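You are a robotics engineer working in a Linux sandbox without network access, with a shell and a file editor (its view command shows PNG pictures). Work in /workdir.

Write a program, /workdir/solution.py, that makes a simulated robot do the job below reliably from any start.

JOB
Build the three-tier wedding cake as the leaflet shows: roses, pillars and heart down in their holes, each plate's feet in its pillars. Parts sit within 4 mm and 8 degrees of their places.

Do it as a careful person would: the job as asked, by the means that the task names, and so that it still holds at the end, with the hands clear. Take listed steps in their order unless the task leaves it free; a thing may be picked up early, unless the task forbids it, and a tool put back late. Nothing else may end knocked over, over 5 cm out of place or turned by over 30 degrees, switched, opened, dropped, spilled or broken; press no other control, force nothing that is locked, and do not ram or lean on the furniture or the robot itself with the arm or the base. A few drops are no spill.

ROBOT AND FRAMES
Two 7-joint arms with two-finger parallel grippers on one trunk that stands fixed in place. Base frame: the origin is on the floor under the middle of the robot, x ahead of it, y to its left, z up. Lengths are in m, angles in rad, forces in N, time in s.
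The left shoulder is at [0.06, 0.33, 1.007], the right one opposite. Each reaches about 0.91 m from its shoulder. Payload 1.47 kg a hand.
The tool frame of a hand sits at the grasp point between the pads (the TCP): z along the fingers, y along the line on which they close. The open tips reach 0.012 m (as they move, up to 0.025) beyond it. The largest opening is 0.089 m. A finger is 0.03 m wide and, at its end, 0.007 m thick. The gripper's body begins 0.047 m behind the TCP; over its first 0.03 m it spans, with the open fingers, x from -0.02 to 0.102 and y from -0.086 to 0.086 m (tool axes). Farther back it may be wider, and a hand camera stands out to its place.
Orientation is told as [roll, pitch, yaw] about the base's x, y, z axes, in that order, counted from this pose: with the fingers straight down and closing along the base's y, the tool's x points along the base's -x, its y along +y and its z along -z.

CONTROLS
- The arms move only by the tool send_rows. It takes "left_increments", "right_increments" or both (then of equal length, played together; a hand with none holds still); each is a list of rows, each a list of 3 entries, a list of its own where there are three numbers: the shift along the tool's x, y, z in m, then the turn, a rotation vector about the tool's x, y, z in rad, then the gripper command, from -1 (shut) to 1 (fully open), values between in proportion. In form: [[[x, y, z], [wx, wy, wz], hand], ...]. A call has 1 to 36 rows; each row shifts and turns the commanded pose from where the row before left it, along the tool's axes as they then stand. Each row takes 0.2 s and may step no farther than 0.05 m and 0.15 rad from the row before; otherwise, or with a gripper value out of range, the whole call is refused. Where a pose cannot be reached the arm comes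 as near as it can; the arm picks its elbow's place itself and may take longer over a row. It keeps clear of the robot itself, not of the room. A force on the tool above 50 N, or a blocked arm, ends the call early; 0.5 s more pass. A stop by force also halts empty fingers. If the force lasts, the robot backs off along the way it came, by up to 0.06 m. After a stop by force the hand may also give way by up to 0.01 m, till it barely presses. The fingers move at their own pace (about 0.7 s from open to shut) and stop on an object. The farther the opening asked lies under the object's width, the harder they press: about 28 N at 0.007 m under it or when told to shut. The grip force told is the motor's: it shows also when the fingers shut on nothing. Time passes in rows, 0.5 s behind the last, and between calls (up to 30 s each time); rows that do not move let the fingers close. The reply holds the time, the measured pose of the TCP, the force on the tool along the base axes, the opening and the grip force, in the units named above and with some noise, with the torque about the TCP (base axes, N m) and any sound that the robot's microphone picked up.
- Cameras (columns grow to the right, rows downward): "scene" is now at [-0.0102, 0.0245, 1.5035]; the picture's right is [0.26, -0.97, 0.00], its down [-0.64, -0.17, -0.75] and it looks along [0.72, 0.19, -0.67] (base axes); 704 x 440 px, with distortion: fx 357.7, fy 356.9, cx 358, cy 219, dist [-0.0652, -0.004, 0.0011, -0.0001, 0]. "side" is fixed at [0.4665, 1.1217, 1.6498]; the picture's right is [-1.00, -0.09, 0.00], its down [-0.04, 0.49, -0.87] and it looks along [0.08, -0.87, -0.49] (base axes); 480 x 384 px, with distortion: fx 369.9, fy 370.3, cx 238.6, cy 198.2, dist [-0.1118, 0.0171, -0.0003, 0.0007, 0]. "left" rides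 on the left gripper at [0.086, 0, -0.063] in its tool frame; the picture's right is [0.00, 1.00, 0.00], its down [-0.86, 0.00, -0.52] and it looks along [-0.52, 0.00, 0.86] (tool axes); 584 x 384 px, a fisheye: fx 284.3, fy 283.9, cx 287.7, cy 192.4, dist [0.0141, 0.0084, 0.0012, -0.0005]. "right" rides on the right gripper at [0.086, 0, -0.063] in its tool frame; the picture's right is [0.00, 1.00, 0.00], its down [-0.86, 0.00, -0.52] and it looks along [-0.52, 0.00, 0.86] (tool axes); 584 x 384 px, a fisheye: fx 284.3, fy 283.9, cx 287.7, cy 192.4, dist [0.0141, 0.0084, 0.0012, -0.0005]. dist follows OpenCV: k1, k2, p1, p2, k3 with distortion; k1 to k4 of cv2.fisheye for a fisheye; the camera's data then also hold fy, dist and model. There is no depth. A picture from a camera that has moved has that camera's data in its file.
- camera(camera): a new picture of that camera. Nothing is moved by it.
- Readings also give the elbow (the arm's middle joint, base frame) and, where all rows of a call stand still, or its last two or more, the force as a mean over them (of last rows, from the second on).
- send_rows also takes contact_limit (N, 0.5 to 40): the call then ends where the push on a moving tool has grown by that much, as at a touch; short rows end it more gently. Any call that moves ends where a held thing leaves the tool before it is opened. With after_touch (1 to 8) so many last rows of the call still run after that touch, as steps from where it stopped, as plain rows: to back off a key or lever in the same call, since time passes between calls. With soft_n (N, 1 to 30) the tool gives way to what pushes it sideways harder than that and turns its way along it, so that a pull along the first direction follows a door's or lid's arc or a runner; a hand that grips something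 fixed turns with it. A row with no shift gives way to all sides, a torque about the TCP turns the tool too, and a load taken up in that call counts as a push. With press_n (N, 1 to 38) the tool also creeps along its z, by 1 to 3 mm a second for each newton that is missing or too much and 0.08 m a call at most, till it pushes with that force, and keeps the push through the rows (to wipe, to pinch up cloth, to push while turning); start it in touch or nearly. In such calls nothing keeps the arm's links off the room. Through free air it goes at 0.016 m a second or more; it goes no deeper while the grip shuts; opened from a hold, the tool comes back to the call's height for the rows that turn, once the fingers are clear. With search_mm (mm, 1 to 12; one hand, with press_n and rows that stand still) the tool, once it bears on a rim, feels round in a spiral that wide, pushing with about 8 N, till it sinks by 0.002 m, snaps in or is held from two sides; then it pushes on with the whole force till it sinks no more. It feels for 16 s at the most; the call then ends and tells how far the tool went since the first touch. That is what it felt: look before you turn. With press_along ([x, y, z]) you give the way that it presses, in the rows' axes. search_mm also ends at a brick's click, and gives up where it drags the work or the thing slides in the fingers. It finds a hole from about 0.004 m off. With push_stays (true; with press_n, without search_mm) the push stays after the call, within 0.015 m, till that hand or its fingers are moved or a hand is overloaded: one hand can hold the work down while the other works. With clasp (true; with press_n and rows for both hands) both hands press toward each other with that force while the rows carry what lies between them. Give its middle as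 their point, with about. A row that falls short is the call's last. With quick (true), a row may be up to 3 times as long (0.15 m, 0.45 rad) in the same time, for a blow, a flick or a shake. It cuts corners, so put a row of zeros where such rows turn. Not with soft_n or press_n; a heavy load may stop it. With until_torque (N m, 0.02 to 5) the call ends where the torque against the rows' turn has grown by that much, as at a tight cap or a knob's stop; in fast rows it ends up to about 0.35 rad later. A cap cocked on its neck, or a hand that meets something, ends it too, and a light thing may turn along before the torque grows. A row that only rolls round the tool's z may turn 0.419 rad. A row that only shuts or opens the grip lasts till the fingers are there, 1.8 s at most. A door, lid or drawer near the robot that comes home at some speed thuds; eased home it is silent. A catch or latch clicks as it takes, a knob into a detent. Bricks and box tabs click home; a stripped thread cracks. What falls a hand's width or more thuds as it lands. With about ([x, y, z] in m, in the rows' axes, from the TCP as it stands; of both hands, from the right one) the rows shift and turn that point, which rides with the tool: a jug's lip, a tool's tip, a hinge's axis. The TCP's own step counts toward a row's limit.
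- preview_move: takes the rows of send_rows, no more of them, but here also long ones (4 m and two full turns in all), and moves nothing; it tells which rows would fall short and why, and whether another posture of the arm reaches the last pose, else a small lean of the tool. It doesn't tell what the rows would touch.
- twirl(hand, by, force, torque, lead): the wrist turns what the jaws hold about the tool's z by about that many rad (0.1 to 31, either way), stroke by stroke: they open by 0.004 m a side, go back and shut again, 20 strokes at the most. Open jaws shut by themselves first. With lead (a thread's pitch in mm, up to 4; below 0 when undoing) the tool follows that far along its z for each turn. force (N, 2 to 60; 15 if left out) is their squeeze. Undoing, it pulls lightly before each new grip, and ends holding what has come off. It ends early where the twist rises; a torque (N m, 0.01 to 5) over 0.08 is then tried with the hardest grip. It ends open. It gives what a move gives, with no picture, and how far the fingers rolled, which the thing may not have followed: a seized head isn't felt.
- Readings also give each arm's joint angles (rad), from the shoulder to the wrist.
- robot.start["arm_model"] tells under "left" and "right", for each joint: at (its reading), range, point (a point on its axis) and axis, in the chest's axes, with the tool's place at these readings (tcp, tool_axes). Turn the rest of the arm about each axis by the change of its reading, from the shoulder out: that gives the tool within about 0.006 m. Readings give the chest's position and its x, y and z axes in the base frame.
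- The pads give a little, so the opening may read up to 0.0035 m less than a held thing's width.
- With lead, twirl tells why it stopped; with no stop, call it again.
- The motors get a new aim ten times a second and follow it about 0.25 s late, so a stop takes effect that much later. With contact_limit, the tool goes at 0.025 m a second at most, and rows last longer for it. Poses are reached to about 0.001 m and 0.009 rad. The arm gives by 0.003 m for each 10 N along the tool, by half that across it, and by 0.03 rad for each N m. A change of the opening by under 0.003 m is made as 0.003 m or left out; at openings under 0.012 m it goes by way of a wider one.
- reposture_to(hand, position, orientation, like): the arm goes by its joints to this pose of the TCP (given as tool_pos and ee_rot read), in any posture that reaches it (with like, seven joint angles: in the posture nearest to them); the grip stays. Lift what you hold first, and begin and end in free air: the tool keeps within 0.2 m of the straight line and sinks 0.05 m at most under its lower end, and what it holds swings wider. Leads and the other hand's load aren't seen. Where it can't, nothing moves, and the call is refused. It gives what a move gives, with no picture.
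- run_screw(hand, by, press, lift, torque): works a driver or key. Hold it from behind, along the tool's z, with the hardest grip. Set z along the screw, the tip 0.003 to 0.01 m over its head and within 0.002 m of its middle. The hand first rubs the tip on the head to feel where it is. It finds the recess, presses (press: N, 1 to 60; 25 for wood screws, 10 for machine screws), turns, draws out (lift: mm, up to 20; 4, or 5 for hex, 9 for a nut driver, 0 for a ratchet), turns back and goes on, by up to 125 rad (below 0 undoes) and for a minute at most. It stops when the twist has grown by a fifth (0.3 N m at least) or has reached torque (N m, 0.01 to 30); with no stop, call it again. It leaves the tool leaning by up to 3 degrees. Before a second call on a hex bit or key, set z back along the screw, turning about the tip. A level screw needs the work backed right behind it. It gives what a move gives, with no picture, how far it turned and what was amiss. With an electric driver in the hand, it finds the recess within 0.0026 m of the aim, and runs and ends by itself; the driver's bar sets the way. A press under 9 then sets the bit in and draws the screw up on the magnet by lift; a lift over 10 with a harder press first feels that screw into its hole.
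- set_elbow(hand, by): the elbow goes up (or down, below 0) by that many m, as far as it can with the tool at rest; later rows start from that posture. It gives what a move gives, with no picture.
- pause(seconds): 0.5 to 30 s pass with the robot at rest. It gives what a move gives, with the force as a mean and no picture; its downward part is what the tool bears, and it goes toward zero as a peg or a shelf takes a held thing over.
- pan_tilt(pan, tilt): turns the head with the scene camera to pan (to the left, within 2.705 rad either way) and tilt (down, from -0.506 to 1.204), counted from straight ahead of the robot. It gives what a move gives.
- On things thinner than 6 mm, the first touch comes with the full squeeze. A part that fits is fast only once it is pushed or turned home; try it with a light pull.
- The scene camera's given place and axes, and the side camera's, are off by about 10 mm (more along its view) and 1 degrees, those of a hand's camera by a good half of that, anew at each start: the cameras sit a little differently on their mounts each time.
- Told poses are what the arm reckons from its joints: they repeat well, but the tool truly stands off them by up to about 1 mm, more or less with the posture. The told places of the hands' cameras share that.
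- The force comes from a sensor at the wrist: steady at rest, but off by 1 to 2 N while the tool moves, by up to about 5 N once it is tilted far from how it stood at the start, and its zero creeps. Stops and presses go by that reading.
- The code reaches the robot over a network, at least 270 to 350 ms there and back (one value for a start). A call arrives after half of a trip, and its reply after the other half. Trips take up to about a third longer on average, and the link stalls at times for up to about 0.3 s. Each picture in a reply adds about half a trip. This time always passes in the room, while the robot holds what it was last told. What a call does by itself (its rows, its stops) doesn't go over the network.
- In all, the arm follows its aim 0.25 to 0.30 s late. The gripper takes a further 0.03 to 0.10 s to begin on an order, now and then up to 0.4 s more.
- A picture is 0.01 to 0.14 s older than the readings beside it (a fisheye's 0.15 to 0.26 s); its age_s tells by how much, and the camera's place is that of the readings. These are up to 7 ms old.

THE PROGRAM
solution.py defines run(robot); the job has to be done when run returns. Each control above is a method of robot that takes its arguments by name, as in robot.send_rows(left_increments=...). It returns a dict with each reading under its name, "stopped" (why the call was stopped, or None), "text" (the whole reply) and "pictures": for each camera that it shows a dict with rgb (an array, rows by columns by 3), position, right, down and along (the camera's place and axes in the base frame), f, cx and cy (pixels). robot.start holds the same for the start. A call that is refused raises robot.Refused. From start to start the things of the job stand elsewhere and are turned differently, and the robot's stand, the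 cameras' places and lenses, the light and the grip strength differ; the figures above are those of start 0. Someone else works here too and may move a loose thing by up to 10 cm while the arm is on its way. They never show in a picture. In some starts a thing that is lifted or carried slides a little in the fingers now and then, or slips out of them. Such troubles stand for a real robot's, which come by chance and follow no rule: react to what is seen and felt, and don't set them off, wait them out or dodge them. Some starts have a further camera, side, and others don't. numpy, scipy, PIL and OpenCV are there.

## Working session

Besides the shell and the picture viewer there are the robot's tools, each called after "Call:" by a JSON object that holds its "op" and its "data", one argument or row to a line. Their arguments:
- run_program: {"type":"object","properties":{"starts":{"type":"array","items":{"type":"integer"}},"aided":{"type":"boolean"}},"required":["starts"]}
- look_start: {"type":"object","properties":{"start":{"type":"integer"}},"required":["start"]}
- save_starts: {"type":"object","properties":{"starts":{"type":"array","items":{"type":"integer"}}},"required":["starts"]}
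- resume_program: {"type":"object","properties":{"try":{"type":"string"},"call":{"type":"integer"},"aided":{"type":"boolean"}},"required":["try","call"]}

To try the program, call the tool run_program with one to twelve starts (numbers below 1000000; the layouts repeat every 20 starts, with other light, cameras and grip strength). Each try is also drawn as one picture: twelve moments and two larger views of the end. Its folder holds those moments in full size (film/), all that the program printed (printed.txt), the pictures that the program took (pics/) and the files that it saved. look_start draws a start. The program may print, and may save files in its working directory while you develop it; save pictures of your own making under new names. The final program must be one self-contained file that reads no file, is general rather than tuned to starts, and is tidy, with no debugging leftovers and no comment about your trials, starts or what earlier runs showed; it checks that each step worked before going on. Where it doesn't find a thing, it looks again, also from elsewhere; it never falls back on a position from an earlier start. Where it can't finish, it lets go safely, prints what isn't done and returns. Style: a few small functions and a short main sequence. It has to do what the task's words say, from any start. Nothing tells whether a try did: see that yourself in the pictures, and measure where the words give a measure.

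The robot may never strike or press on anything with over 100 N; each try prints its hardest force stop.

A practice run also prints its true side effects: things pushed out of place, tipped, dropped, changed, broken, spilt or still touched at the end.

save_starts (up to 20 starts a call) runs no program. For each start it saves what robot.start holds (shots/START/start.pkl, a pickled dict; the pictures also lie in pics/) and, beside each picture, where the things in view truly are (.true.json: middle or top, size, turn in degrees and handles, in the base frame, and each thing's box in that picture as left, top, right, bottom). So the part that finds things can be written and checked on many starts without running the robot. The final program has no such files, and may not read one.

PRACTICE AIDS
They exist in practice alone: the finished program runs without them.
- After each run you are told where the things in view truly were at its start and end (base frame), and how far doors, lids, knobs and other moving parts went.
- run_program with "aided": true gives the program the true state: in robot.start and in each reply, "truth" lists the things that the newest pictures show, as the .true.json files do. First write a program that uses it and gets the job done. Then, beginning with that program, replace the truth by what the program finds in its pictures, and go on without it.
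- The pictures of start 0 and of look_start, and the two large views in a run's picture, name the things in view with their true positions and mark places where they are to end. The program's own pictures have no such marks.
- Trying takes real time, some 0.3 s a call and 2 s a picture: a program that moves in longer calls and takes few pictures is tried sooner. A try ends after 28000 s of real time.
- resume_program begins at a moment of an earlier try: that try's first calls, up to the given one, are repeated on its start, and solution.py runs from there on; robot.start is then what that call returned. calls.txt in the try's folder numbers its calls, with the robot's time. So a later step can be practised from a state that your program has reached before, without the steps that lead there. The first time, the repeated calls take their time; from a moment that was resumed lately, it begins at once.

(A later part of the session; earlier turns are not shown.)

```bash
cd /workdir; cat src/a_model.py src/b_hand.py
```

```text
"""Builds the three-tier wedding cake of the leaflet with two arms and their hand cameras."""
from collections import namedtuple
from contextlib import suppress
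from itertools import combinations, permutations, product

import cv2
import numpy as np
from numpy import radians
from numpy.linalg import norm
from scipy.optimize import least_squares
from scipy.spatial.transform import Rotation

# ---------------------------------------------------------------- the kit

# A peg is anything that stands in a hole. Its heights count from the surface it stands on.
PegKind = namedtuple("PegKind", "name count radius height pin grip colour")
RED = PegKind("red rose", 1, 0.021, 0.028, 0.020, 0.031, "red")
PINK = PegKind("pink rose", 4, 0.016, 0.021, 0.020, 0.029, "pink")
YELLOW = PegKind("yellow rose", 4, 0.0135, 0.017, 0.020, 0.029, "gold")
LONG = PegKind("long pillar", 4, 0.013, 0.066, 0.022, 0.056, "white")
SHORT = PegKind("short pillar", 4, 0.012, 0.046, 0.022, 0.036, "white")
HEART = PegKind("heart", 1, 0.025, 0.054, 0.020, 0.046, "gold")
PEG_KINDS = RED, PINK, YELLOW, HEART, LONG, SHORT

# Radii of the plate, the cake, the rings of rose holes and pillar holes, and the riser it waits on.
TierKind = namedtuple("TierKind", "name height plate cake roses pillars riser centre_hole")
BOTTOM = TierKind("bottom tier", 0.083, 0.120, 0.100, 0.079, 0.052, None, True)
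MIDDLE = TierKind("middle tier", 0.060, 0.085, 0.068, 0.052, 0.036, 0.040, False)
TOP = TierKind("top tier", 0.056, 0.065, 0.048, None, None, 0.026, True)

HOLDER_HEIGHT = 0.023
RISER_HEIGHT = 0.025
PLATE_THICKNESS = 0.004
FOOT_LENGTH = 0.006
SOCKET_RADIUS = 0.007
USUAL_WORK_HEIGHT = 0.82  # only starts the search; the true height is measured

UP = np.array([0.0, 0.0, 1.0])
FINGERS_DOWN = np.diag([-1.0, 1.0, -1.0])


class Trouble(Exception):
    """A step did not work."""


def turned(vector):
    return Rotation.from_rotvec(vector).as_matrix()


def turn_of(matrix):
    return Rotation.from_matrix(matrix).as_rotvec()


def level(angle):
    """The level unit vector at this angle from the base's x."""
    return np.array([np.cos(angle), np.sin(angle), 0.0])


def bearing(vector):
    return np.arctan2(vector[1], vector[0])


def nearest_turn(angle, period, near=0.0):
    return near + (angle - near + period / 2) % period - period / 2


def aim(heading, tilt, roll=0.0):
    """Tool axes with the fingers `tilt` from straight down; without roll the camera is on top."""
    ahead = level(heading)
    z = np.sin(tilt) * ahead - np.cos(tilt) * UP
    y = np.cross(ahead, UP)
    return np.column_stack([np.cross(y, z), y, z]) @ turned([0, 0, roll])


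class Peg:
    """A peg that waits in its holder."""

    def __init__(self, kind, at):
        self.kind, self.at, self.yaw = kind, np.array(at, float), 0.0


class Tier:
    """`at` is the middle of the cake's top, `axes` its orientation, `pegs` what is in which hole."""

    def __init__(self, kind, at, yaw):
        self.kind, self.at, self.axes = kind, np.array(at, float), turned(yaw * UP)
        self.pegs, self.placed = {}, kind is BOTTOM

    def settle(self, seen):
        """Takes over the place and the yaw of a measured copy."""
        self.at, self.axes = seen.at, turned(seen.yaw * UP)

    @property
    def yaw(self):
        return bearing(self.axes[:, 0])

    def ring(self, radius, phase):
        if radius is None:
            return []
        return [self.at + self.axes @ level(phase + i * np.pi / 2) * radius for i in range(4)]

    def rose_holes(self):
        return [self.at] * self.kind.centre_hole + self.ring(self.kind.roses, 0.0)

    def pillar_holes(self):
        return self.ring(self.kind.pillars, np.pi / 4)

    def holes(self):
        """The places of all holes, and which of them are the wide ones."""
        narrow, wide = self.rose_holes(), self.pillar_holes()
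        return np.array(narrow + wide), np.arange(len(narrow + wide)) >= len(narrow)


class Scene:
    """What is known about the table: tiers, pegs and their stands."""

    def __init__(self):
        self.tiers, self.pegs, self.stands = {}, [], []
        self.mat = USUAL_WORK_HEIGHT - BOTTOM.height

    def is_placed(self, kind):
        return kind in self.tiers and self.tiers[kind].placed

    def left_over(self, kind):
        """How many pegs of this kind are not in the cake yet."""
        return kind.count - sum(list(tier.pegs.values()).count(kind) for tier in self.tiers.values())

    def columns(self, without=None):
        """Everything as upright cylinders: rows of x, y, radius, top."""
        rows = [(0.0, 0.0, 9.0, self.mat)] + self.stands
        for tier in self.tiers.values():
            if tier is not without:
                x, y, z = tier.at
                rows.append((x, y, tier.kind.cake, z))
                rows.append((x, y, tier.kind.plate, z - tier.kind.height + 0.008))
                holes = tier.holes()[0]
                rows += [(*holes[number][:2], kind.radius, z + kind.height) for number, kind in tier.pegs.items()]
        rows += [(*peg.at[:2], peg.kind.radius, peg.at[2] + peg.kind.height)
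                 for peg in self.pegs if peg is not without]
        return np.array(rows)

    def gaps(self, points, without=None):
        """How far these points stay from each thing."""
        columns = self.columns(without)
        aside = np.hypot(points[:, :1] - columns[:, 0], points[:, 1:2] - columns[:, 1]) - columns[:, 2]
        above = points[:, 2:] - columns[:, 3]
        return np.maximum(aside, above).min(axis=0)


# ---------------------------------------------------------------- the hands

CAMERA_AT = np.array([0.086, 0.0, -0.063])
FINGER_HALF_WIDTH = 0.015
JOINT_STRIDE = 0.6, 0.7  # longer moves by the joints bulge too far from the straight way


def tip_length(gap):
    """How far the fingertips reach beyond the TCP."""
    return np.interp(gap, [0.0, 0.03, 0.06, 0.089], [0.024, 0.0245, 0.0205, 0.012])


def box_points(*spans):
    axes = [np.linspace(a, b, int(abs(b - a) / 0.014) + 2) for a, b in spans]
    return np.stack(np.meshgrid(*axes), axis=-1).reshape(-1, 3)


def gripper_points(gap):
    """Points that fill the gripper, its camera and the wrist, in the tool frame."""
    tip, pad, width = tip_length(gap), gap / 2, (-FINGER_HALF_WIDTH, FINGER_HALF_WIDTH)
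    half = np.vstack([
        box_points(width, (pad, pad + 0.007), (tip - 0.013, tip)),
        box_points(width, (pad, pad + 0.015), (tip - 0.032, tip - 0.013)),
        box_points(width, (pad, pad + 0.030), (tip - 0.055, tip - 0.034)),
        box_points(width, (0.0, 0.056 + 0.34 * gap), (-0.056, -0.042)),
        box_points((-0.020, 0.020), (0.0, 0.052), (-0.077, -0.047)),
        box_points((-0.038, 0.038), (0.0, 0.045), (-0.230, -0.080)),
        box_points((-0.062, -0.038), (0.0, 0.018), (-0.120, -0.082)),
        box_points((0.040, 0.105), (0.0, 0.020), (-0.085, -0.050))])
    return np.vstack([half, half * [1, -1, 1]])


class Arm:
    """The kinematics of one arm."""

    def __init__(self, start, name):
        model = start["arm_model"][name]
        chest, origin = np.array(start["chest axes"]).T, np.array(start["chest position"])
        self.side = 1 if name == "left" else -1
        self.zero, self.limits = np.array(model["at"]), np.array(model["range"])
        self.points = np.array(model["point"]) @ chest.T + origin
        self.axes = np.array(model["axis"]) @ chest.T
        self.axes /= norm(self.axes, axis=1, keepdims=True)
        self.tcp, self.tool = chest @ model["tcp"] + origin, chest @ np.array(model["tool_axes"]).T
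        self.shoulder = self.points[0]

    def forward(self, joints):
        """The tool's place and axes, and the Jacobian."""
        rotation, shift, points, axes = np.eye(3), np.zeros(3), [], []
        steps = turned(self.axes * (joints - self.zero)[:, None])
        for point, axis, step in zip(self.points, self.axes, steps):
            points.append(rotation @ point + shift)
            axes.append(rotation @ axis)
            shift, rotation = shift + rotation @ (point - step @ point), rotation @ step
        tcp, axes = rotation @ self.tcp + shift, np.array(axes)
        return tcp, rotation @ self.tool, np.vstack([np.cross(axes, tcp - points).T, 0.3 * axes.T])

    def posture(self, place, axes, like=None):
        """Joint angles for a pose, by default with the elbow up, or None where it is out of easy reach."""
        elbow_up = [-self.side * bearing(place - self.shoulder), 0.6, 0, 2.0, 0, -0.3, 0]
        liked = np.array(elbow_up if like is None else like)
        joints = liked.copy()
        for step in range(70):
            tcp, tool, jacobian = self.forward(joints)
            error = np.r_[place - tcp, 0.3 * turn_of(axes @ tool.T)]
            inverse = jacobian.T @ np.linalg.inv(jacobian @ jacobian.T + 1e-4 * np.eye(6))
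            change = inverse @ error
            if step < 40:
                change += 0.2 * (np.eye(7) - inverse @ jacobian) @ (liked - joints)
            elif norm(error) < 1e-4:
                return joints if joints[3] > 0.75 or like is not None else None
            change *= 0.3 / max(0.3, abs(change).max())
            joints = np.clip(joints + change, self.limits[:, 0] + 0.05, self.limits[:, 1] - 0.05)
        return None


def between(first, second, step, turn):
    """Poses along the straight way from one pose to another, the last one included."""
    shift, twist = second[0] - first[0], turn_of(first[1].T @ second[1])
    count = int(max(norm(shift) / step, norm(twist) / turn)) + 1
    return [(first[0] + shift * part, first[1] @ turned(twist * part))
            for part in np.arange(1, count + 1) / count]


class Hand:
    """One arm with its gripper and camera. A pose is a pair of place and axes."""

    def __init__(self, robot, name, scene):
        self.robot, self.name, self.scene = robot, name, scene
        self.arm = Arm(robot.start, name)
        self.side = self.arm.side
        self.mount = np.zeros(6)  # the camera's shift and turn from where it is told to be
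        self.offset = np.zeros(3)  # brings this arm's readings into the scene's frame
        self.white = np.zeros(3)  # the colour of icing in this camera
        self.calibrated = False
        self.load, self.load_points = None, np.zeros((0, 3))
        self.read(robot.start)
        self.goal, self.opening = self.pose, self.gap

    def read(self, reply):
        self.axes = Rotation.from_euler("xyz", reply[self.name + "_ee_rot"]).as_matrix() @ FINGERS_DOWN
        self.place = self.offset + reply[self.name + "_tool_pos"]
        self.pose = self.place, self.axes
        self.gap = reply[self.name + "_finger_gap"]
        self.force = np.array(reply[self.name + "_force"])
        self.joints = np.array(reply[self.name + "_joint angles"])
        self.reply = reply  # DEV

    def follow(self, poses, **options):
        """Plays one row for each pose. Returns why the arm stopped early, if it did."""
        grip = float(np.clip(self.opening / 0.0445 - 1, -1, 1))
        for first in range(0, len(poses), 36):
            rows, begun = [], self.goal[0]
            for place, axes in poses[first:first + 36]:
                was_at, was = self.goal
                rows.append([(was.T @ (place - was_at)).tolist(), turn_of(was.T @ axes).tolist(), grip])
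                self.goal = place, axes
            reply = self.robot.send_rows(**{self.name + "_increments": rows}, **options)
            self.read(reply)
            log(self.name, "rows", len(rows), "at", self.place, "err", (self.place - self.goal[0]) * 1e3, "q", self.joints.round(2), "F", self.force, "gap", self.gap, "t", reply["clock"], "G", reply[self.name + "_grasp_force"], reply["stopped"] or "")  # DEV
            if reply["stopped"] and "row's line" in reply["stopped"]:
                line = self.goal[0] - begun
                self.goal = begun + line * (line @ (self.place - begun)) / (line @ line), self.goal[1]
            elif reply["stopped"]:
                self.goal = self.pose
            if reply["stopped"]:
                return reply["stopped"]
        return None

    def move(self, *poses, step=0.035, turn=0.12):
        """Goes straight from pose to pose and checks that it arrived."""
        way = [row for pair in zip((self.goal,) + poses, poses) for row in between(*pair, step, turn)]
        stopped = self.follow(way)
        if stopped or norm(self.place - poses[-1][0]) > 0.008:
            self.goal = self.pose
            raise Trouble(f"the {self.name} arm did not arrive ({stopped or 'out of reach'})")
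        place, axes = self.goal  # rows are relative, so the goal is drawn to the readings lest it drift
        self.goal = (place + self.place) / 2, axes @ turned(turn_of(axes.T @ self.axes) / 2)

    def raised(self, height):
        return self.goal[0] + height * UP, self.goal[1]

    def set_gap(self, opening):
        if opening != self.opening:
            self.opening = opening
            self.follow([self.goal])

    def release(self, opening):
        self.load, self.load_points = None, np.zeros((0, 3))
        self.set_gap(opening)

    def reposture(self, place, axes):
        """Goes to a pose by the joints, into the elbow-up posture."""
        joints = self.arm.posture(place, axes)
        if joints is None:
            raise Trouble(f"the {self.name} arm cannot reach there")
        angles = Rotation.from_matrix(axes @ FINGERS_DOWN).as_euler("xyz")
        reply = self.robot.reposture_to(hand=self.name, position=(place - self.offset).tolist(),
                                        orientation=angles.tolist(), like=joints.tolist())
        self.read(reply)
        self.goal = (place, axes) if norm(self.place - place) < 0.003 else self.pose
        log(self.name, "reposture", self.place, "err", (self.place - place) * 1e3, "q", self.joints.round(2), "dq", abs(self.joints - joints).max().round(2), "gap", self.gap, "t", self.reply["clock"], self.reply["stopped"] or "")  # DEV
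        if reply["stopped"]:
            raise Trouble(f"the {self.name} arm was stopped ({reply['stopped']})")

    def gaps(self, pose, opening, without=None):
        points = np.vstack([gripper_points(opening), self.load_points])
        return self.scene.gaps(pose[0] + points @ pose[1].T, without or self.load)

    def swept(self, first, second):
        """The poses on a way by the joints, or None where it leaves the arm's reach."""
        stops = [self.arm.posture(*first, like=self.joints)]
        stops += [self.arm.posture(*pose) for pose in between(first, second, *JOINT_STRIDE)]
        if any(joints is None for joints in stops):
            return None
        return [self.arm.forward(joints)[:2] for a, b in zip(stops, stops[1:])
                for joints in np.linspace(a, b, int(abs(b - a).max() / 0.04) + 2)]

    def route(self, target, by_joints):
        """The lowest pair of poses over here and over the target between which the way is clear."""
        opening = max(self.opening, self.gap)
        wanted = np.minimum(0.015, np.minimum(*(self.gaps(p, opening) for p in (self.goal, target))) - 0.003)
        low, best = min(self.goal[0][2], target[0][2]), (np.inf, [self.goal, target])
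        ways = [[self.goal, target]] + [
            [(np.r_[place[:2] - back * level(bearing(axes[:, 2]))[:2], max(place[2], low + rise)], axes)
             for place, axes in (self.goal, target)]
            for rise, back in product(np.arange(0.03, 0.45, 0.035), (0.0, 0.06))]
        for first, second in ways:
            middle = self.swept(first, second) if by_joints else between(first, second, 0.015, 0.1)
            if middle:
                poses = between(self.goal, first, 0.015, 1) + middle + between(second, target, 0.015, 1)
                shortfall = max((wanted - self.gaps(pose, opening)).max() for pose in poses)
                if shortfall <= 0:
                    return first, second
                best = min(best, (shortfall, [first, second]), key=lambda option: option[0])
        log("route falls short by", best[0])  # DEV
        return best[1]

    def travel(self, target):
        """Goes to a pose by the joints, so that the wrist never turns over on the way."""
        first, second = self.route(target, by_joints=True)
        if norm(first[0] - self.goal[0]) > 0.001:
            self.move(first)
        try:
            for pose in between(first, second, *JOINT_STRIDE):
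                self.reposture(*pose)
        except self.robot.Refused:
            log("REFUSED reposture")  # DEV
            self.carry(target)
        self.move(target)  # even where nothing is left to go, this lets the arm stop swaying

    def carry(self, target):
        """Goes to a pose slowly and without tilting what it holds."""
        self.move(*self.route(target, by_joints=False), target, step=0.015, turn=0.05)

    def unfold(self):
        """Shuts the fingers and rolls the wrist to the middle of its range: the camera comes to the front."""
        self.set_gap(0.0)
        self.move((self.goal[0], turned(-self.joints[6] * self.arm.axes[6]) @ self.goal[1]))

    def rest(self, back_out=0.0):
        """Goes to its own side of the table, clear of everything."""
        place = np.array([0.66, 0.47 * self.side, self.scene.mat + 0.2])
        if norm(self.place - place) > 0.02:
            if back_out:
                self.move((self.goal[0] - back_out * self.axes[:, 2], self.goal[1]), step=0.01)
            self.travel((place, aim(radians(10) * self.side, radians(60))))

    def heading_to(self, place):
        return bearing(place - self.arm.shoulder)

    def look(self):
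        view = View(self.robot.camera(camera=self.name)["pictures"][self.name], self)
        keep(self, view)  # DEV
        return view


def facing(target, axes, distance, up=10, aside=0):
    """The pose that shows a target so many degrees above and beside the camera's axis."""
    pitch = radians(up) - np.arctan2(0.52, 0.86)
    ray = np.array([np.sin(pitch), np.tan(radians(aside)), np.cos(pitch)])
    return target - axes @ (CAMERA_AT + distance * ray / norm(ray)), axes
```

```bash
cd /workdir; cat src/c_sight.py
```

```text
# ---------------------------------------------------------------- sight

class View:
    """A picture of a hand's fisheye camera."""

    def __init__(self, picture, hand):
        self.picture, self.hand, self.tool = picture, hand, hand.pose
        self.logs = np.log(picture["rgb"].astype(np.float32) + 4)
        self.told = Rotation.from_matrix(np.c_[picture["right"], picture["down"], picture["along"]]).as_matrix()

    def camera(self, mount=None):
        mount = self.hand.mount if mount is None else mount
        return self.hand.offset + self.picture["position"] + self.told @ mount[:3], self.told @ turned(mount[3:])

    def pixels(self, points, mount=None):
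        origin, axes = self.camera(mount)
        local, picture = (points - origin) @ axes, self.picture
        aside = np.hypot(local[..., 0], local[..., 1]) + 1e-9
        angle = np.arctan2(aside, local[..., 2])
        scale = angle * np.polyval(np.r_[picture["dist"][::-1], 1.0], angle ** 2) / aside
        return local[..., :2] * scale[..., None] * [picture["f"], picture["fy"]] + [picture["cx"], picture["cy"]]

    def colours(self, points):
        """Log colours at a grid of points, counted from the icing's; black outside the picture."""
        pixels = self.pixels(points).astype(np.float32)
        return cv2.remap(self.logs, pixels, None, cv2.INTER_LINEAR, borderValue=(1.4,) * 3) - self.hand.white


def grid(centre, half, cell, axes=np.eye(3)):
    """Points of a rectangle in the plane of the first two axes."""
    u, v = (np.arange(-int(h / cell), int(h / cell) + 1) * cell for h in np.broadcast_to(half, 2))
    return centre + u[:, None, None] * axes[:, 0] + v[None, :, None] * axes[:, 1]


def brightness(colours):
    return np.exp(colours.mean(axis=-1)).astype(np.float32)


def likeness(colours, name):
    """From 0 to 1: how much each point has the named colour."""
    red, gold, light = colours[..., 0] - colours[..., 1], colours[..., 1] - colours[..., 2], colours[..., 1]
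    limits = {"red": [(red - 0.7) / 0.2],
              "pink": [(red - 0.2) / 0.2, (0.8 - red) / 0.1, (0.05 - gold) / 0.1, (-0.85 - light) / 0.2],
              "petal": [(red - 0.2) / 0.25, (0.1 - gold) / 0.1],
              "gold": [(gold - 0.32) / 0.2],
              "white": [(light + 0.4) / 0.7, (0.1 - gold) / 0.06, (0.1 - red) / 0.06]}[name]
    return np.clip(np.min(limits, axis=0) + 0.5, 0, 1).astype(np.float32)


def ring_mean(image, inner, outer, cell):
    """At each point, the image's mean over a ring around it."""
    reach = int(outer / cell) + 1
    radius = np.hypot(*np.mgrid[-reach:reach + 1, -reach:reach + 1]) * cell
    kernel = np.clip(np.minimum(outer - radius, radius - inner if inner else cell) / cell + 0.5, 0, 1)
    return cv2.filter2D(image, -1, kernel / kernel.sum())


def peak(score, points):
    """The highest score and its place."""
    index = np.unravel_index(score.argmax(), score.shape)
    return score[index], points[index]


def dark_spots(view, points):
    """Round dark spots on icing within a grid of points: their places, and which are wide."""
    cell = norm(points[1, 0] - points[0, 0])
    image = brightness(view.colours(points))
    kernel = np.ones((int(0.02 / cell) | 1,) * 2)
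    ground = cv2.morphologyEx(cv2.GaussianBlur(image, (0, 0), 0.0005 / cell), cv2.MORPH_CLOSE, kernel)
    excess = 0.78 - image / ground
    count, labels, stats, _ = cv2.connectedComponentsWithStats((excess > 0).astype(np.uint8))
    places, wide = [], []
    for label in range(1, count):
        left, top, width, height, area = stats[label]
        window = np.s_[top:top + height, left:left + width]
        diameter = 2 * cell * np.sqrt(area / np.pi)
        if (0.004 < diameter < 0.02 and 0.6 < width / height < 1.6 and area > 0.62 * width * height
                and ground[window].min() > 0.45 * np.percentile(ground, 95)):
            weight = np.minimum(excess[window], 0.15) * (labels[window] == label)
            places.append(np.tensordot(weight, points[window], 2) / weight.sum())
            wide.append(diameter > 0.0108)
    return np.reshape(places, (-1, 3)), np.array(wide, bool)


def table_grid(height, cell):
    """Points over all that the arms can reach in front of the robot."""
    return grid(np.array([0.76, 0.0, height]), (0.26, 0.62), cell)


def search_tier(view, kind, points, near_yaw=0.0, needed=6):
    """Finds a tier by so many holes of its pattern, seen anywhere near the height of these points."""
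    places, wide = dark_spots(view, points)
    spots = places[:, 0] + 1j * places[:, 1]
    holes, wide_holes = Tier(kind, np.zeros(3), 0.0).holes()
    model = holes[:, 0] + 1j * holes[:, 1]
    best = needed - 1, None, None
    for first, second in permutations(spots[wide], 2):
        factor = (second - first) / (model[-1] - model[-2])
        centre = first - factor * model[-2]
        if 0.87 < abs(factor) < 1.15:
            hits = (abs(centre + factor * model[:, None] - spots).min(axis=1) < 0.004).sum()
            best = max(best, (hits, centre, factor), key=lambda item: item[0])
    _, centre, factor = best
    if centre is None:
        return None
    origin = view.camera()[0]
    seen = np.array([centre.real, centre.imag, points[0, 0, 2]])
    return Tier(kind, origin + (seen - origin) / abs(factor), nearest_turn(np.angle(factor), np.pi / 2, near_yaw))


def sight_holes(view, tier, within=0.006):
    """The tier's holes that show near where they are expected: (view, number, pixel) for each."""
    places, wide = dark_spots(view, grid(tier.at, tier.kind.cake + within, 0.0004, tier.axes))
    sightings = []
    for number, (hole, is_wide) in enumerate(zip(*tier.holes())):
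        away = norm(places - hole, axis=1) + (wide != is_wide)
        if len(away) and away.min() < within:
            sightings.append((view, number, view.pixels(places[away.argmin()])))
    return sightings


def shifted(tier, change):
    """A copy of the tier, shifted and turned by six numbers."""
    copy = Tier(tier.kind, tier.at + change[:3], 0.0)
    copy.axes = turned(change[3:]) @ tier.axes
    return copy


def misfit(tier, sightings, mount=None):
    holes = tier.holes()[0]
    return np.concatenate([view.pixels(holes[number], mount) - pixel for view, number, pixel in sightings])


def fit_tier(tier, sightings, freedom):
    """The tier's pose that fits the sightings; `freedom` is how unsure each of the six numbers is."""
    def errors(change):
        return np.r_[misfit(shifted(tier, change * freedom), sightings) / 0.4, change]

    return shifted(tier, least_squares(errors, np.zeros(6), loss="soft_l1").x * freedom)


def sight_fingertips(view):
    """The pixel of the middle of the shut fingers' front edge, seen against icing, and its place."""
    place, axes = view.tool
    tip, cell = place + axes @ [FINGER_HALF_WIDTH, 0, tip_length(0)], 0.0002
    points = grid(tip, (0.012, 0.006), cell, axes[:, [1, 2, 0]])
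    image = brightness(view.colours(points))
    dark = np.clip((np.percentile(image, 85) - image) / np.ptp(np.percentile(image, [15, 85])) * 2 - 0.5, 0, 1)
    across = dark[:, :12].mean(axis=1)
    middle = np.average(np.arange(len(across)), weights=across)
    length = dark[np.add.outer([-22, 14], np.arange(9)).ravel() + int(middle)].mean(axis=0).sum()
    return view.pixels(points[0, 0] + cell * (middle * axes[:, 1] + (length - 0.5) * axes[:, 2])), tip


def fit_mount(hand, tier, sightings, fingertips=None):
    """Fits the camera's mounting together with the pose of the level tier that it saw."""
    def errors(x):
        holes = misfit(shifted(tier, np.r_[x[6:9], 0, 0, x[9]]), sightings, x[:6])
        if fingertips is None:
            return holes
        view, pixel, tip = fingertips
        return np.r_[holes, np.tile(view.pixels(tip, x[:6]) - pixel, 40)]

    fit = least_squares(errors, np.r_[hand.mount, np.zeros(4)], loss="soft_l1", x_scale=0.001)
    hand.mount = fit.x[:6]
    log(hand.name, "mount", hand.mount * 1e3, "n", len(sightings), "rms", np.sqrt(np.mean(fit.fun ** 2)))  # DEV
    return shifted(tier, np.r_[fit.x[6:9], 0, 0, fit.x[9]])


def mark_height(kind):
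    """The height at which a peg is looked for."""
    return kind.height * (1.0 if kind.colour == "white" else 0.75 if kind is HEART else 0.6)


def heart_score(view, points):
    """How well the heart, facing the robot, shows: gold within its outline and none around it."""
    across, score = np.arange(-24, 25) * norm(points[1, 0] - points[0, 0]), 0.0
    for rise, half_width in ((-0.020, 0.012), (0.0, 0.022), (0.034, 0.0)):
        inside, outside = abs(across) < half_width, abs(across) > 1.3 * half_width
        kernel = inside / max(1, inside.sum()) - 0.7 * outside / outside.sum()
        score = score + cv2.filter2D(likeness(view.colours(points + rise * UP), "gold"), -1, kernel[None]) / 2
    return cv2.blur(score, (7, 1))


def peg_score(view, kind, points):
    """Up to 1: how well a standing peg of this kind shows at each point."""
    if kind is HEART:
        return heart_score(view, points)
    cell, radius = norm(points[1, 0] - points[0, 0]), kind.radius
    image = likeness(view.colours(points), kind.colour)
    if kind.colour == "white":
        dark = ring_mean(image, 0, 0.006, cell) + ring_mean(image, radius + 0.001, radius + 0.004, cell)
        return ring_mean(image, 0.0075, radius - 0.001, cell) - dark / 2
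    return ring_mean(image, 0, 0.85 * radius, cell) - ring_mean(image, 1.25 * radius, 1.7 * radius, cell)


def search_pegs(views, kind, seat, count, taken):
    """Up to `count` standing pegs that two views agree on, away from the (place, radius) pairs taken."""
    points = table_grid(seat + mark_height(kind), 0.0015)
    score = np.sort([peg_score(view, kind, points) for view in views], axis=0)[-2]
    found = []
    for _ in range(count):
        for place, radius in taken + [(peg.at, 0.02) for peg in found]:
            score[norm(points[..., :2] - place[:2], axis=-1) < radius + 0.01] = 0
        value, place = peak(score, points)
        log("search", kind.name, value, place)  # DEV
        if value > 0.35:
            found.append(Peg(kind, np.r_[place[:2], seat]))
    return found


def circle_score(view, points, radii):
    """Up to 1: how well edges run along circles of these radii around each point."""
    cell = norm(points[1, 0] - points[0, 0])
    image = cv2.GaussianBlur(view.colours(points).mean(axis=-1).astype(np.float32), (0, 0), 0.0005 / cell)
    slope = np.tensordot([1, 1j], np.gradient(image, cell), 1)
    edges = slope ** 2 / (abs(slope) ** 2 + 35.0 ** 2)
    reach = int(max(radii) / cell) + 4
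    around = np.tensordot([1, 1j], np.mgrid[-reach:reach + 1, -reach:reach + 1], 1) * cell
    rings = [np.exp(-((abs(around) - radius) / 0.0004) ** 2) for radius in radii]
    kernel = np.mean([ring / ring.sum() for ring in rings], axis=0) * np.exp(2j * np.angle(around))
    return sum(cv2.filter2D(part(edges).copy(), -1, part(kernel).copy()) for part in (np.real, np.imag))


def socket_score(view, kind, points):
    """How well a pillar's top with its socket shows at each point."""
    return circle_score(view, points, (SOCKET_RADIUS - 0.001, SOCKET_RADIUS, kind.radius - 0.0003))


def centre_peg(view, kind, near):
    """The exact place and yaw of a peg seen from above, or None if it doesn't stand there."""
    height, cell = mark_height(kind), 0.0002
    points = grid(near + height * UP, kind.radius + 0.016, cell)
    away = norm(points[..., :2] - near[:2], axis=-1)
    if kind.colour == "white":
        value, place = peak(socket_score(view, kind, points) * (away < 0.012), points)
        log("socket", value, (place - height * UP - near) * 1e3)  # DEV
        return (place - height * UP, 0.0) if value > 0.42 else None
    image = likeness(view.colours(points), "gold" if kind.colour == "gold" else "petal")
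    outlines = cv2.findContours((cv2.blur(image, (5, 5)) > 0.5).astype(np.uint8),
                                cv2.RETR_EXTERNAL, cv2.CHAIN_APPROX_SIMPLE)[0]
    mask = np.zeros(image.shape, np.uint8)
    cv2.drawContours(mask, sorted(outlines, key=cv2.contourArea)[-1:], -1, 1, cv2.FILLED)
    spots = points[mask > 0] - height * UP
    share = len(spots) * cell ** 2 / (np.pi * kind.radius ** 2)
    log("blob", kind.name, share, (spots.mean(axis=0) - near) * 1e3 if len(spots) else "")  # DEV
    if kind is HEART:
        return centre_heart(spots) if 0.12 < share < 0.45 else None
    return (spots.mean(axis=0) - kind.radius * ROSE_BULGE, 0.0) if 0.55 < share < 1.25 else None


ROSE_BULGE = np.array([0.0, 0.1, 0.0])  # a bloom's outline is lopsided by this share of its radius


def centre_heart(spots):
    """The heart's place and the way it faces, from the points of its two lobes."""
    lobes = spots[norm(spots - spots.mean(axis=0), axis=1) > 0.012]
    middle = lobes.mean(axis=0)
    wide = np.linalg.svd(lobes - middle, full_matrices=False)[2][0]
    middle += wide * np.percentile((lobes - middle) @ wide, [2, 98]).mean()
    return middle, nearest_turn(bearing(wide) + np.pi / 2, np.pi)


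def lone_holes(view, height):
    """The narrow holes at this height that have nothing but icing around them."""
    places, wide = dark_spots(view, table_grid(height, 0.001))
    for place in places[~wide]:
        points = grid(place, 0.036, 0.001)
        around = abs(norm(points - place, axis=-1) - 0.023) < 0.013
        if (likeness(view.colours(points), "white")[around] > 0.3).mean() > 0.97:
            yield place


def search_top_tier(views, height, others):
    """Finds the top tier by its single hole, which two views have to agree on."""
    found = [place for view in views for place in lone_holes(view, height)
             if all(norm((place - other.at)[:2]) > other.kind.cake + 0.02 for other in others)]
    pair = min(combinations(found, 2), key=lambda pair: norm(pair[0] - pair[1]), default=None)
    if pair is None or norm(pair[0] - pair[1]) > 0.005:
        return None
    return Tier(TOP, np.mean(pair, axis=0), others[0].yaw)


def garland_yaw(view, tier):
    """A tier's yaw from the eight swags of its garland: the one nearest to the yaw known so far."""
    origin = tier.axes.T @ (view.camera()[0] - tier.at)
    angles = bearing(origin) + radians(np.arange(-45, 45, 0.5))
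    depths = np.arange(0.005, 0.034, 0.0003)
    around = np.array([level(angle) for angle in angles]) * (tier.kind.cake + 0.001)
    colours = view.colours(tier.at + (around[:, None] - depths[:, None] * UP) @ tier.axes.T)
    gold = np.clip(colours[..., 1] - colours[..., 2] - 0.1, 0, None) ** 2 + 1e-9
    sag = gold @ depths / gold.sum(axis=1)
    wave = np.mean(-(sag - np.polyval(np.polyfit(angles, sag, 0), angles)) * np.exp(8j * angles))
    log("garland", abs(wave), np.degrees(np.angle(wave) / 8))  # DEV
    return tier.yaw + (np.angle(wave) / 8 if abs(wave) > 0.0015 else 0.0)
```

```bash
cd /workdir; cat src/d_work.py
```

```text
# ---------------------------------------------------------------- survey

def overview(hand, attempt):
    """Three pictures of the hand's half of the table, from other places at each attempt."""
    views, shift = [], (0.0, 0.0, 0.0) if attempt == 0 else 0.035 * level(2.4 * attempt) + 0.02 * UP
    for x, y, heading in ((0.60, 0.42, 0), (0.58, 0.29, 0), (0.57, 0.15, -10)):
        place = np.array([x, y * hand.side, USUAL_WORK_HEIGHT + 0.15]) + shift
        hand.travel((place, aim(radians(heading) * hand.side, radians(57))))
        views.append(hand.look())
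    return views


def first_found(findings, name):
    found = next(filter(None, findings), None)
    if found is None:
        raise Trouble(f"the {name} was not found")
    return found


def circle_tier(hand, tier):
    """Pictures of the bottom tier from several sides; the last shows the fingertips against its icing."""
    heading = hand.heading_to(tier.at)
    poses = [facing(tier.at, aim(heading, radians(tilt), radians(roll) * hand.side), distance, up, aside * hand.side)
             for tilt, roll, distance, up, aside in ((55, 0, 0.27, 8, 28), (60, 35, 0.23, 8, 0), (60, -35, 0.23, 8, 0),
                                                     (75, 0, 0.26, 0, 0), (55, 0, 0.27, 8, -28))]
    poses.append(facing(tier.at - 0.035 * tier.axes[:, 0], aim(tier.yaw, radians(60)), 0.19, up=-8))
    hand.travel(poses[0])
    views = [hand.look()]
    for pose in poses[1:]:
        hand.move(pose)
        views.append(hand.look())
    hand.move(hand.raised(0.04))
    return views


def calibrate(hand, views):
    """Learns the camera's mounting and the arm's offset from the bottom tier's holes and the fingertips."""
    scene, points = hand.scene, table_grid(USUAL_WORK_HEIGHT, 0.001)
    tier = first_found((search_tier(view, BOTTOM, points) for view in views[::-1]), BOTTOM.name)
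    views = views + circle_tier(hand, tier)
    hand.white += np.median(views[-1].colours(grid(tier.at + 0.03 * tier.axes[:, 0], 0.03, 0.002)), axis=(0, 1))
    seen = [(view, search_tier(view, BOTTOM, grid(tier.at, 0.14, 0.001), tier.yaw)) for view in views]
    sightings = [s for view, rough in seen if rough for s in sight_holes(view, rough)]
    if len(sightings) < 25:
        raise Trouble(f"the {hand.name} camera could not be calibrated")
    tier = fit_mount(hand, tier, sightings)
    sightings = [s for view in views for s in sight_holes(view, tier, 0.003)]
    tier = fit_mount(hand, tier, sightings, (views[-1], *sight_fingertips(views[-1])))
    bottom = scene.tiers.setdefault(BOTTOM, tier)
    log(hand.name, "bottom", tier.at, np.degrees(tier.yaw), "offset", (bottom.at - tier.at) * 1e3)  # DEV
    if norm(bottom.at - tier.at) > 0.006:
        bottom.settle(tier)  # it was moved since the other hand saw it
    hand.offset, hand.calibrated = bottom.at - tier.at, True
    hand.goal, scene.mat = (hand.goal[0] + hand.offset, hand.goal[1]), bottom.at[2] - BOTTOM.height


def find_tiers(views, scene):
    """Finds the tiers that still stand on the table."""
    bottom, riser_top = scene.tiers[BOTTOM], scene.mat + RISER_HEIGHT
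    empty = min(6, len(bottom.holes()[0]) - len(bottom.pegs))
    if empty > 2:
        points = table_grid(bottom.at[2], 0.001)
        seen = next(filter(None, (search_tier(view, BOTTOM, points, bottom.yaw, empty) for view in views[::-1])), bottom)
        if norm((seen.at - bottom.at)[:2]) > 0.005 and abs(seen.at[2] - bottom.at[2]) < 0.01:
            bottom.settle(Tier(BOTTOM, np.r_[seen.at[:2], bottom.at[2]], seen.yaw))
    if not scene.is_placed(MIDDLE):
        points = table_grid(riser_top + MIDDLE.height, 0.001)
        scene.tiers[MIDDLE] = first_found((search_tier(view, MIDDLE, points, bottom.yaw) for view in views), MIDDLE.name)
        scene.tiers[MIDDLE].at[2] = riser_top + MIDDLE.height
    if not scene.is_placed(TOP):
        others = [bottom, scene.tiers[MIDDLE]]
        scene.tiers[TOP] = first_found([search_top_tier(views, riser_top + TOP.height, others)], TOP.name)
    scene.stands += [(*tier.at[:2], 0.035, riser_top) for tier in scene.tiers.values() if not tier.placed]
    log("tiers", *[t.at for t in scene.tiers.values()])  # DEV


def find_pegs(views, scene):
    """Finds the pegs that still stand in their holders."""
    seat, scene.pegs = scene.mat + HOLDER_HEIGHT, []
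    for kind in PEG_KINDS:
        taken = [(t.at, t.kind.cake) for t in scene.tiers.values()] + [(p.at, p.kind.radius) for p in scene.pegs]
        scene.pegs += search_pegs(views, kind, seat, scene.left_over(kind), taken)
    scene.stands += [(*peg.at[:2], 0.038, seat) for peg in scene.pegs]


def survey(hands, scene, attempt):
    """Looks over the table with both hands and finds all that is not yet built in."""
    views = []
    for hand in hands:
        hand.set_gap(0.0)
        views += overview(hand, attempt)
        if not hand.calibrated:
            calibrate(hand, views[-3:])
        hand.rest()
    find_tiers(views, scene)
    find_pegs(views, scene)


# ---------------------------------------------------------------- pegs

PEG_AHEAD = 0.011  # a peg is held this far ahead of the TCP, at the fingers' lowest corner
Grip = namedtuple("Grip", "hand pick put")


def peg_pose(kind, seat, axes):
    return seat + kind.grip * UP - PEG_AHEAD * level(bearing(axes[:, 2])), axes


def peg_gap(kind):
    return 2 * kind.radius + 0.011


def nearer_first(hands, place):
    return sorted(hands, key=lambda hand: norm(place - hand.arm.shoulder))


def best_axes(hand, peg, seat, tilt, headings):
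    """Cost and tool axes of the roomiest reachable way to hold a peg at a seat, or None."""
    options = []
    for heading in headings:
        axes = aim(heading, tilt)
        gaps = hand.gaps(peg_pose(peg.kind, seat, axes), peg_gap(peg.kind), peg)
        if gaps.min() > 0.001:
            options.append((np.clip(0.008 - gaps, 0, None).max(initial=0, where=gaps > 0.0032) * 100
                            + abs(heading - hand.heading_to(seat)), axes))
    options.sort(key=lambda option: option[0])
    return next((o for o in options[:4] if hand.arm.posture(*peg_pose(peg.kind, seat, o[1])) is not None), None)


def plan_grip(hands, peg, hole, yaw):
    """Chooses the hand and the tool's axes for taking a peg and for putting it in."""
    def headings(hand, seat, facing_yaw):
        return [facing_yaw] if peg.kind is HEART else hand.heading_to(seat) + radians(np.arange(-42, 43, 6))

    for hand in nearer_first(hands, peg.at):
        for tilt in radians((57, 52, 62, 47)):
            pick = best_axes(hand, peg, peg.at, tilt, headings(hand, peg.at, peg.yaw))
            put = pick and best_axes(hand, peg, hole, tilt, headings(hand, hole, yaw))
            if put:
                log("plan", hand.name, np.degrees([tilt, bearing(pick[1][:, 2]), bearing(put[1][:, 2])]), pick[0], put[0])  # DEV
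                return Grip(hand, pick[1], put[1])
    raise Trouble(f"no hand can bring the {peg.kind.name} to its hole")


def above(hand, kind, seat, axes):
    """The pose with the camera straight over a peg and the fingers clear of it."""
    camera = axes @ (CAMERA_AT + [-0.86 * hand.mount[1] - 0.52 * hand.mount[2], hand.mount[0], 0])
    return seat + (kind.height + 0.038) * UP - camera * [1, 1, 0], axes


def look_for_peg(hand, kind, near, axes):
    """The place and yaw of a peg seen from above, at a second look from higher up if need be."""
    place, _ = above(hand, kind, near, axes)
    for rise in (0.0, 0.025):
        if norm(place + rise * UP - hand.goal[0]) > 0.002:
            hand.move((np.r_[hand.goal[0][:2], place[2] + rise], axes), (place + rise * UP, axes), step=0.012)
        found = centre_peg(hand.look(), kind, near)
        if found:
            return found
    raise Trouble(f"the {kind.name} does not stand where it should")


def holds(hand, kind):
    return abs(hand.gap - 2 * kind.radius) < 0.006


def take_peg(hand, peg, axes):
    """Looks at the peg from above, grips it and draws it out. Returns its seat in the tool frame."""
    kind = peg.kind
    hand.travel(above(hand, kind, peg.at, axes))
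    hand.set_gap(peg_gap(kind))
    peg.at, peg.yaw = look_for_peg(hand, kind, peg.at, axes)
    axes = axes if kind is not HEART else turned((peg.yaw - bearing(axes[:, 2])) * UP) @ axes
    place, _ = peg_pose(kind, peg.at, axes)
    hand.move((np.r_[place[:2], hand.goal[0][2] - 0.005], axes), (place, axes), step=0.012)
    hand.set_gap(0.0)
    if not holds(hand, kind):
        raise Trouble(f"the {kind.name} was not gripped")
    hand.look()  # DEV
    seat = hand.axes.T @ (peg.at - hand.place) * [1, 0, 1]
    hand.load = peg
    hand.load_points = seat + box_points((-0.008, 0.008), (-0.008, 0.008), (-kind.pin, 0.0)) @ axes
    hand.move(hand.raised(kind.pin + 0.012), step=0.01)
    return seat


def sight_hole(hand, tier, number, seat, axes):
    """Brings the held peg before a hole of the tier and returns where that hole is seen."""
    seated = tier.holes()[0][number] - axes @ seat
    start = seated - 0.075 * level(bearing(axes[:, 2]))
    rise = next(rise for rise in np.arange(hand.load.kind.pin + 0.012, 0.5, 0.005) if all(
        hand.gaps((place + rise * UP, axes), hand.gap).min() > 0.01 for place in np.linspace(start, seated, 6)))
    hand.travel((start + rise * UP, axes))
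    sightings = [s for s in sight_holes(hand.look(), tier) if s[1] not in tier.pegs]
    if not sightings:
        raise Trouble(f"the {tier.kind.name}'s holes are not where they were")
    seen = fit_tier(tier, sightings, np.array([0.005, 0.005, 0.0005, 1e-4, 1e-4, 0.01]))
    log("refresh", len(sightings), (seen.at - tier.at) * 1e3, np.degrees(seen.yaw), misfit(seen, sightings).round(1))  # DEV
    return seen.holes()[0][number]


def probe_offsets():
    """Places to try around a hole, nearest first."""
    rings = ((0.0, 1), (0.003, 6), (0.0057, 12))
    return [radius * level(2 * np.pi * (i / count - 0.25)) for radius, count in rings for i in range(count)]


def push_peg(hand, kind, seated):
    """Lowers the held peg, yielding to the hole's chamfer. Returns how far it stays short of its seat."""
    (place, axes), free, short = seated, hand.force, kind.pin
    for limit in (2.5, 4.0, 5.0, 5.0, 5.0):
        hand.follow(between(hand.goal, (place - 0.001 * UP, axes), 0.0015, 1), contact_limit=limit)
        gain, short = short - (hand.place[2] - place[2]), hand.place[2] - place[2]
        log("probe", kind.name, (place - seated[0]) * 1e3, "short", short * 1e3, hand.force - free)  # DEV
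        if short < 0.005 or gain < (0.002 if limit < 3 else 0.0005):
            break
        push = (hand.force - free) * [1, 1, 0]
        give = 0.0006 * push / max(1.0, norm(push) / 1.5)
        place = place + give
        hand.follow([(hand.goal[0] + give, axes)])
    return short


def insert_peg(hand, kind, seated):
    """Brings the held peg down into its hole, feeling around where it meets the rim, and lets go."""
    place, axes = seated
    for offset in probe_offsets():
        over = place + offset + (kind.pin + 0.005) * UP
        height = max(over[2], hand.goal[0][2] - 0.001)
        hand.move((np.r_[hand.goal[0][:2], height], axes), (np.r_[over[:2], height], axes), (over, axes), step=0.02)
        log("try", offset * 1e3)  # DEV
        short = push_peg(hand, kind, (place + offset, axes))
        if not holds(hand, kind):
            raise Trouble(f"the {kind.name} slipped out of the fingers")
        if short < kind.pin / 2:
            hand.release(peg_gap(kind))
            return
    raise Trouble(f"the {kind.name} did not go into its hole")


def place_peg(hands, peg, tier, number):
    """Moves a peg into the tier's hole of this number, or else back into its holder."""
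    kind = peg.kind
    log("=== peg", kind.name, peg.at, "->", tier.holes()[0][number])  # DEV
    hand, pick, put = plan_grip(hands, peg, tier.holes()[0][number], tier.yaw)
    hands[hand is hands[0]].rest()
    seat = take_peg(hand, peg, pick)
    try:
        hole = sight_hole(hand, tier, number, seat, put)
        insert_peg(hand, kind, (hole - put @ seat, put))
    except Trouble:
        if holds(hand, kind):
            hand.travel((peg.at - pick @ seat + (kind.pin + 0.012) * UP, pick))
            insert_peg(hand, kind, (peg.at - pick @ seat, pick))
        raise
    hand.scene.pegs.remove(peg)
    if norm(look_for_peg(hand, kind, hole, put)[0] - hole) > 0.006:
        raise Trouble(f"the {kind.name} does not stand in its hole")
    tier.pegs[number] = kind


def fill_holes(hands, tier, kinds):
    """Puts pegs into the holes given as {number: kind}, the holes farthest from the hand first."""
    def spare(kind):
        pegs = [peg for peg in hands[0].scene.pegs if peg.kind is kind]
        return first_found(sorted(pegs, key=lambda peg: norm(peg.at - tier.at)), kind.name)

    def distance(number):
        return norm(tier.holes()[0][number] - nearer_first(hands, spare(kinds[number]).at)[0].arm.shoulder)

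    for number in sorted(kinds.keys() - tier.pegs.keys(), key=distance, reverse=True):
        place_peg(hands, spare(kinds[number]), tier, number)
    checkpoint(hands, kinds[max(kinds)].name)  # DEV
```

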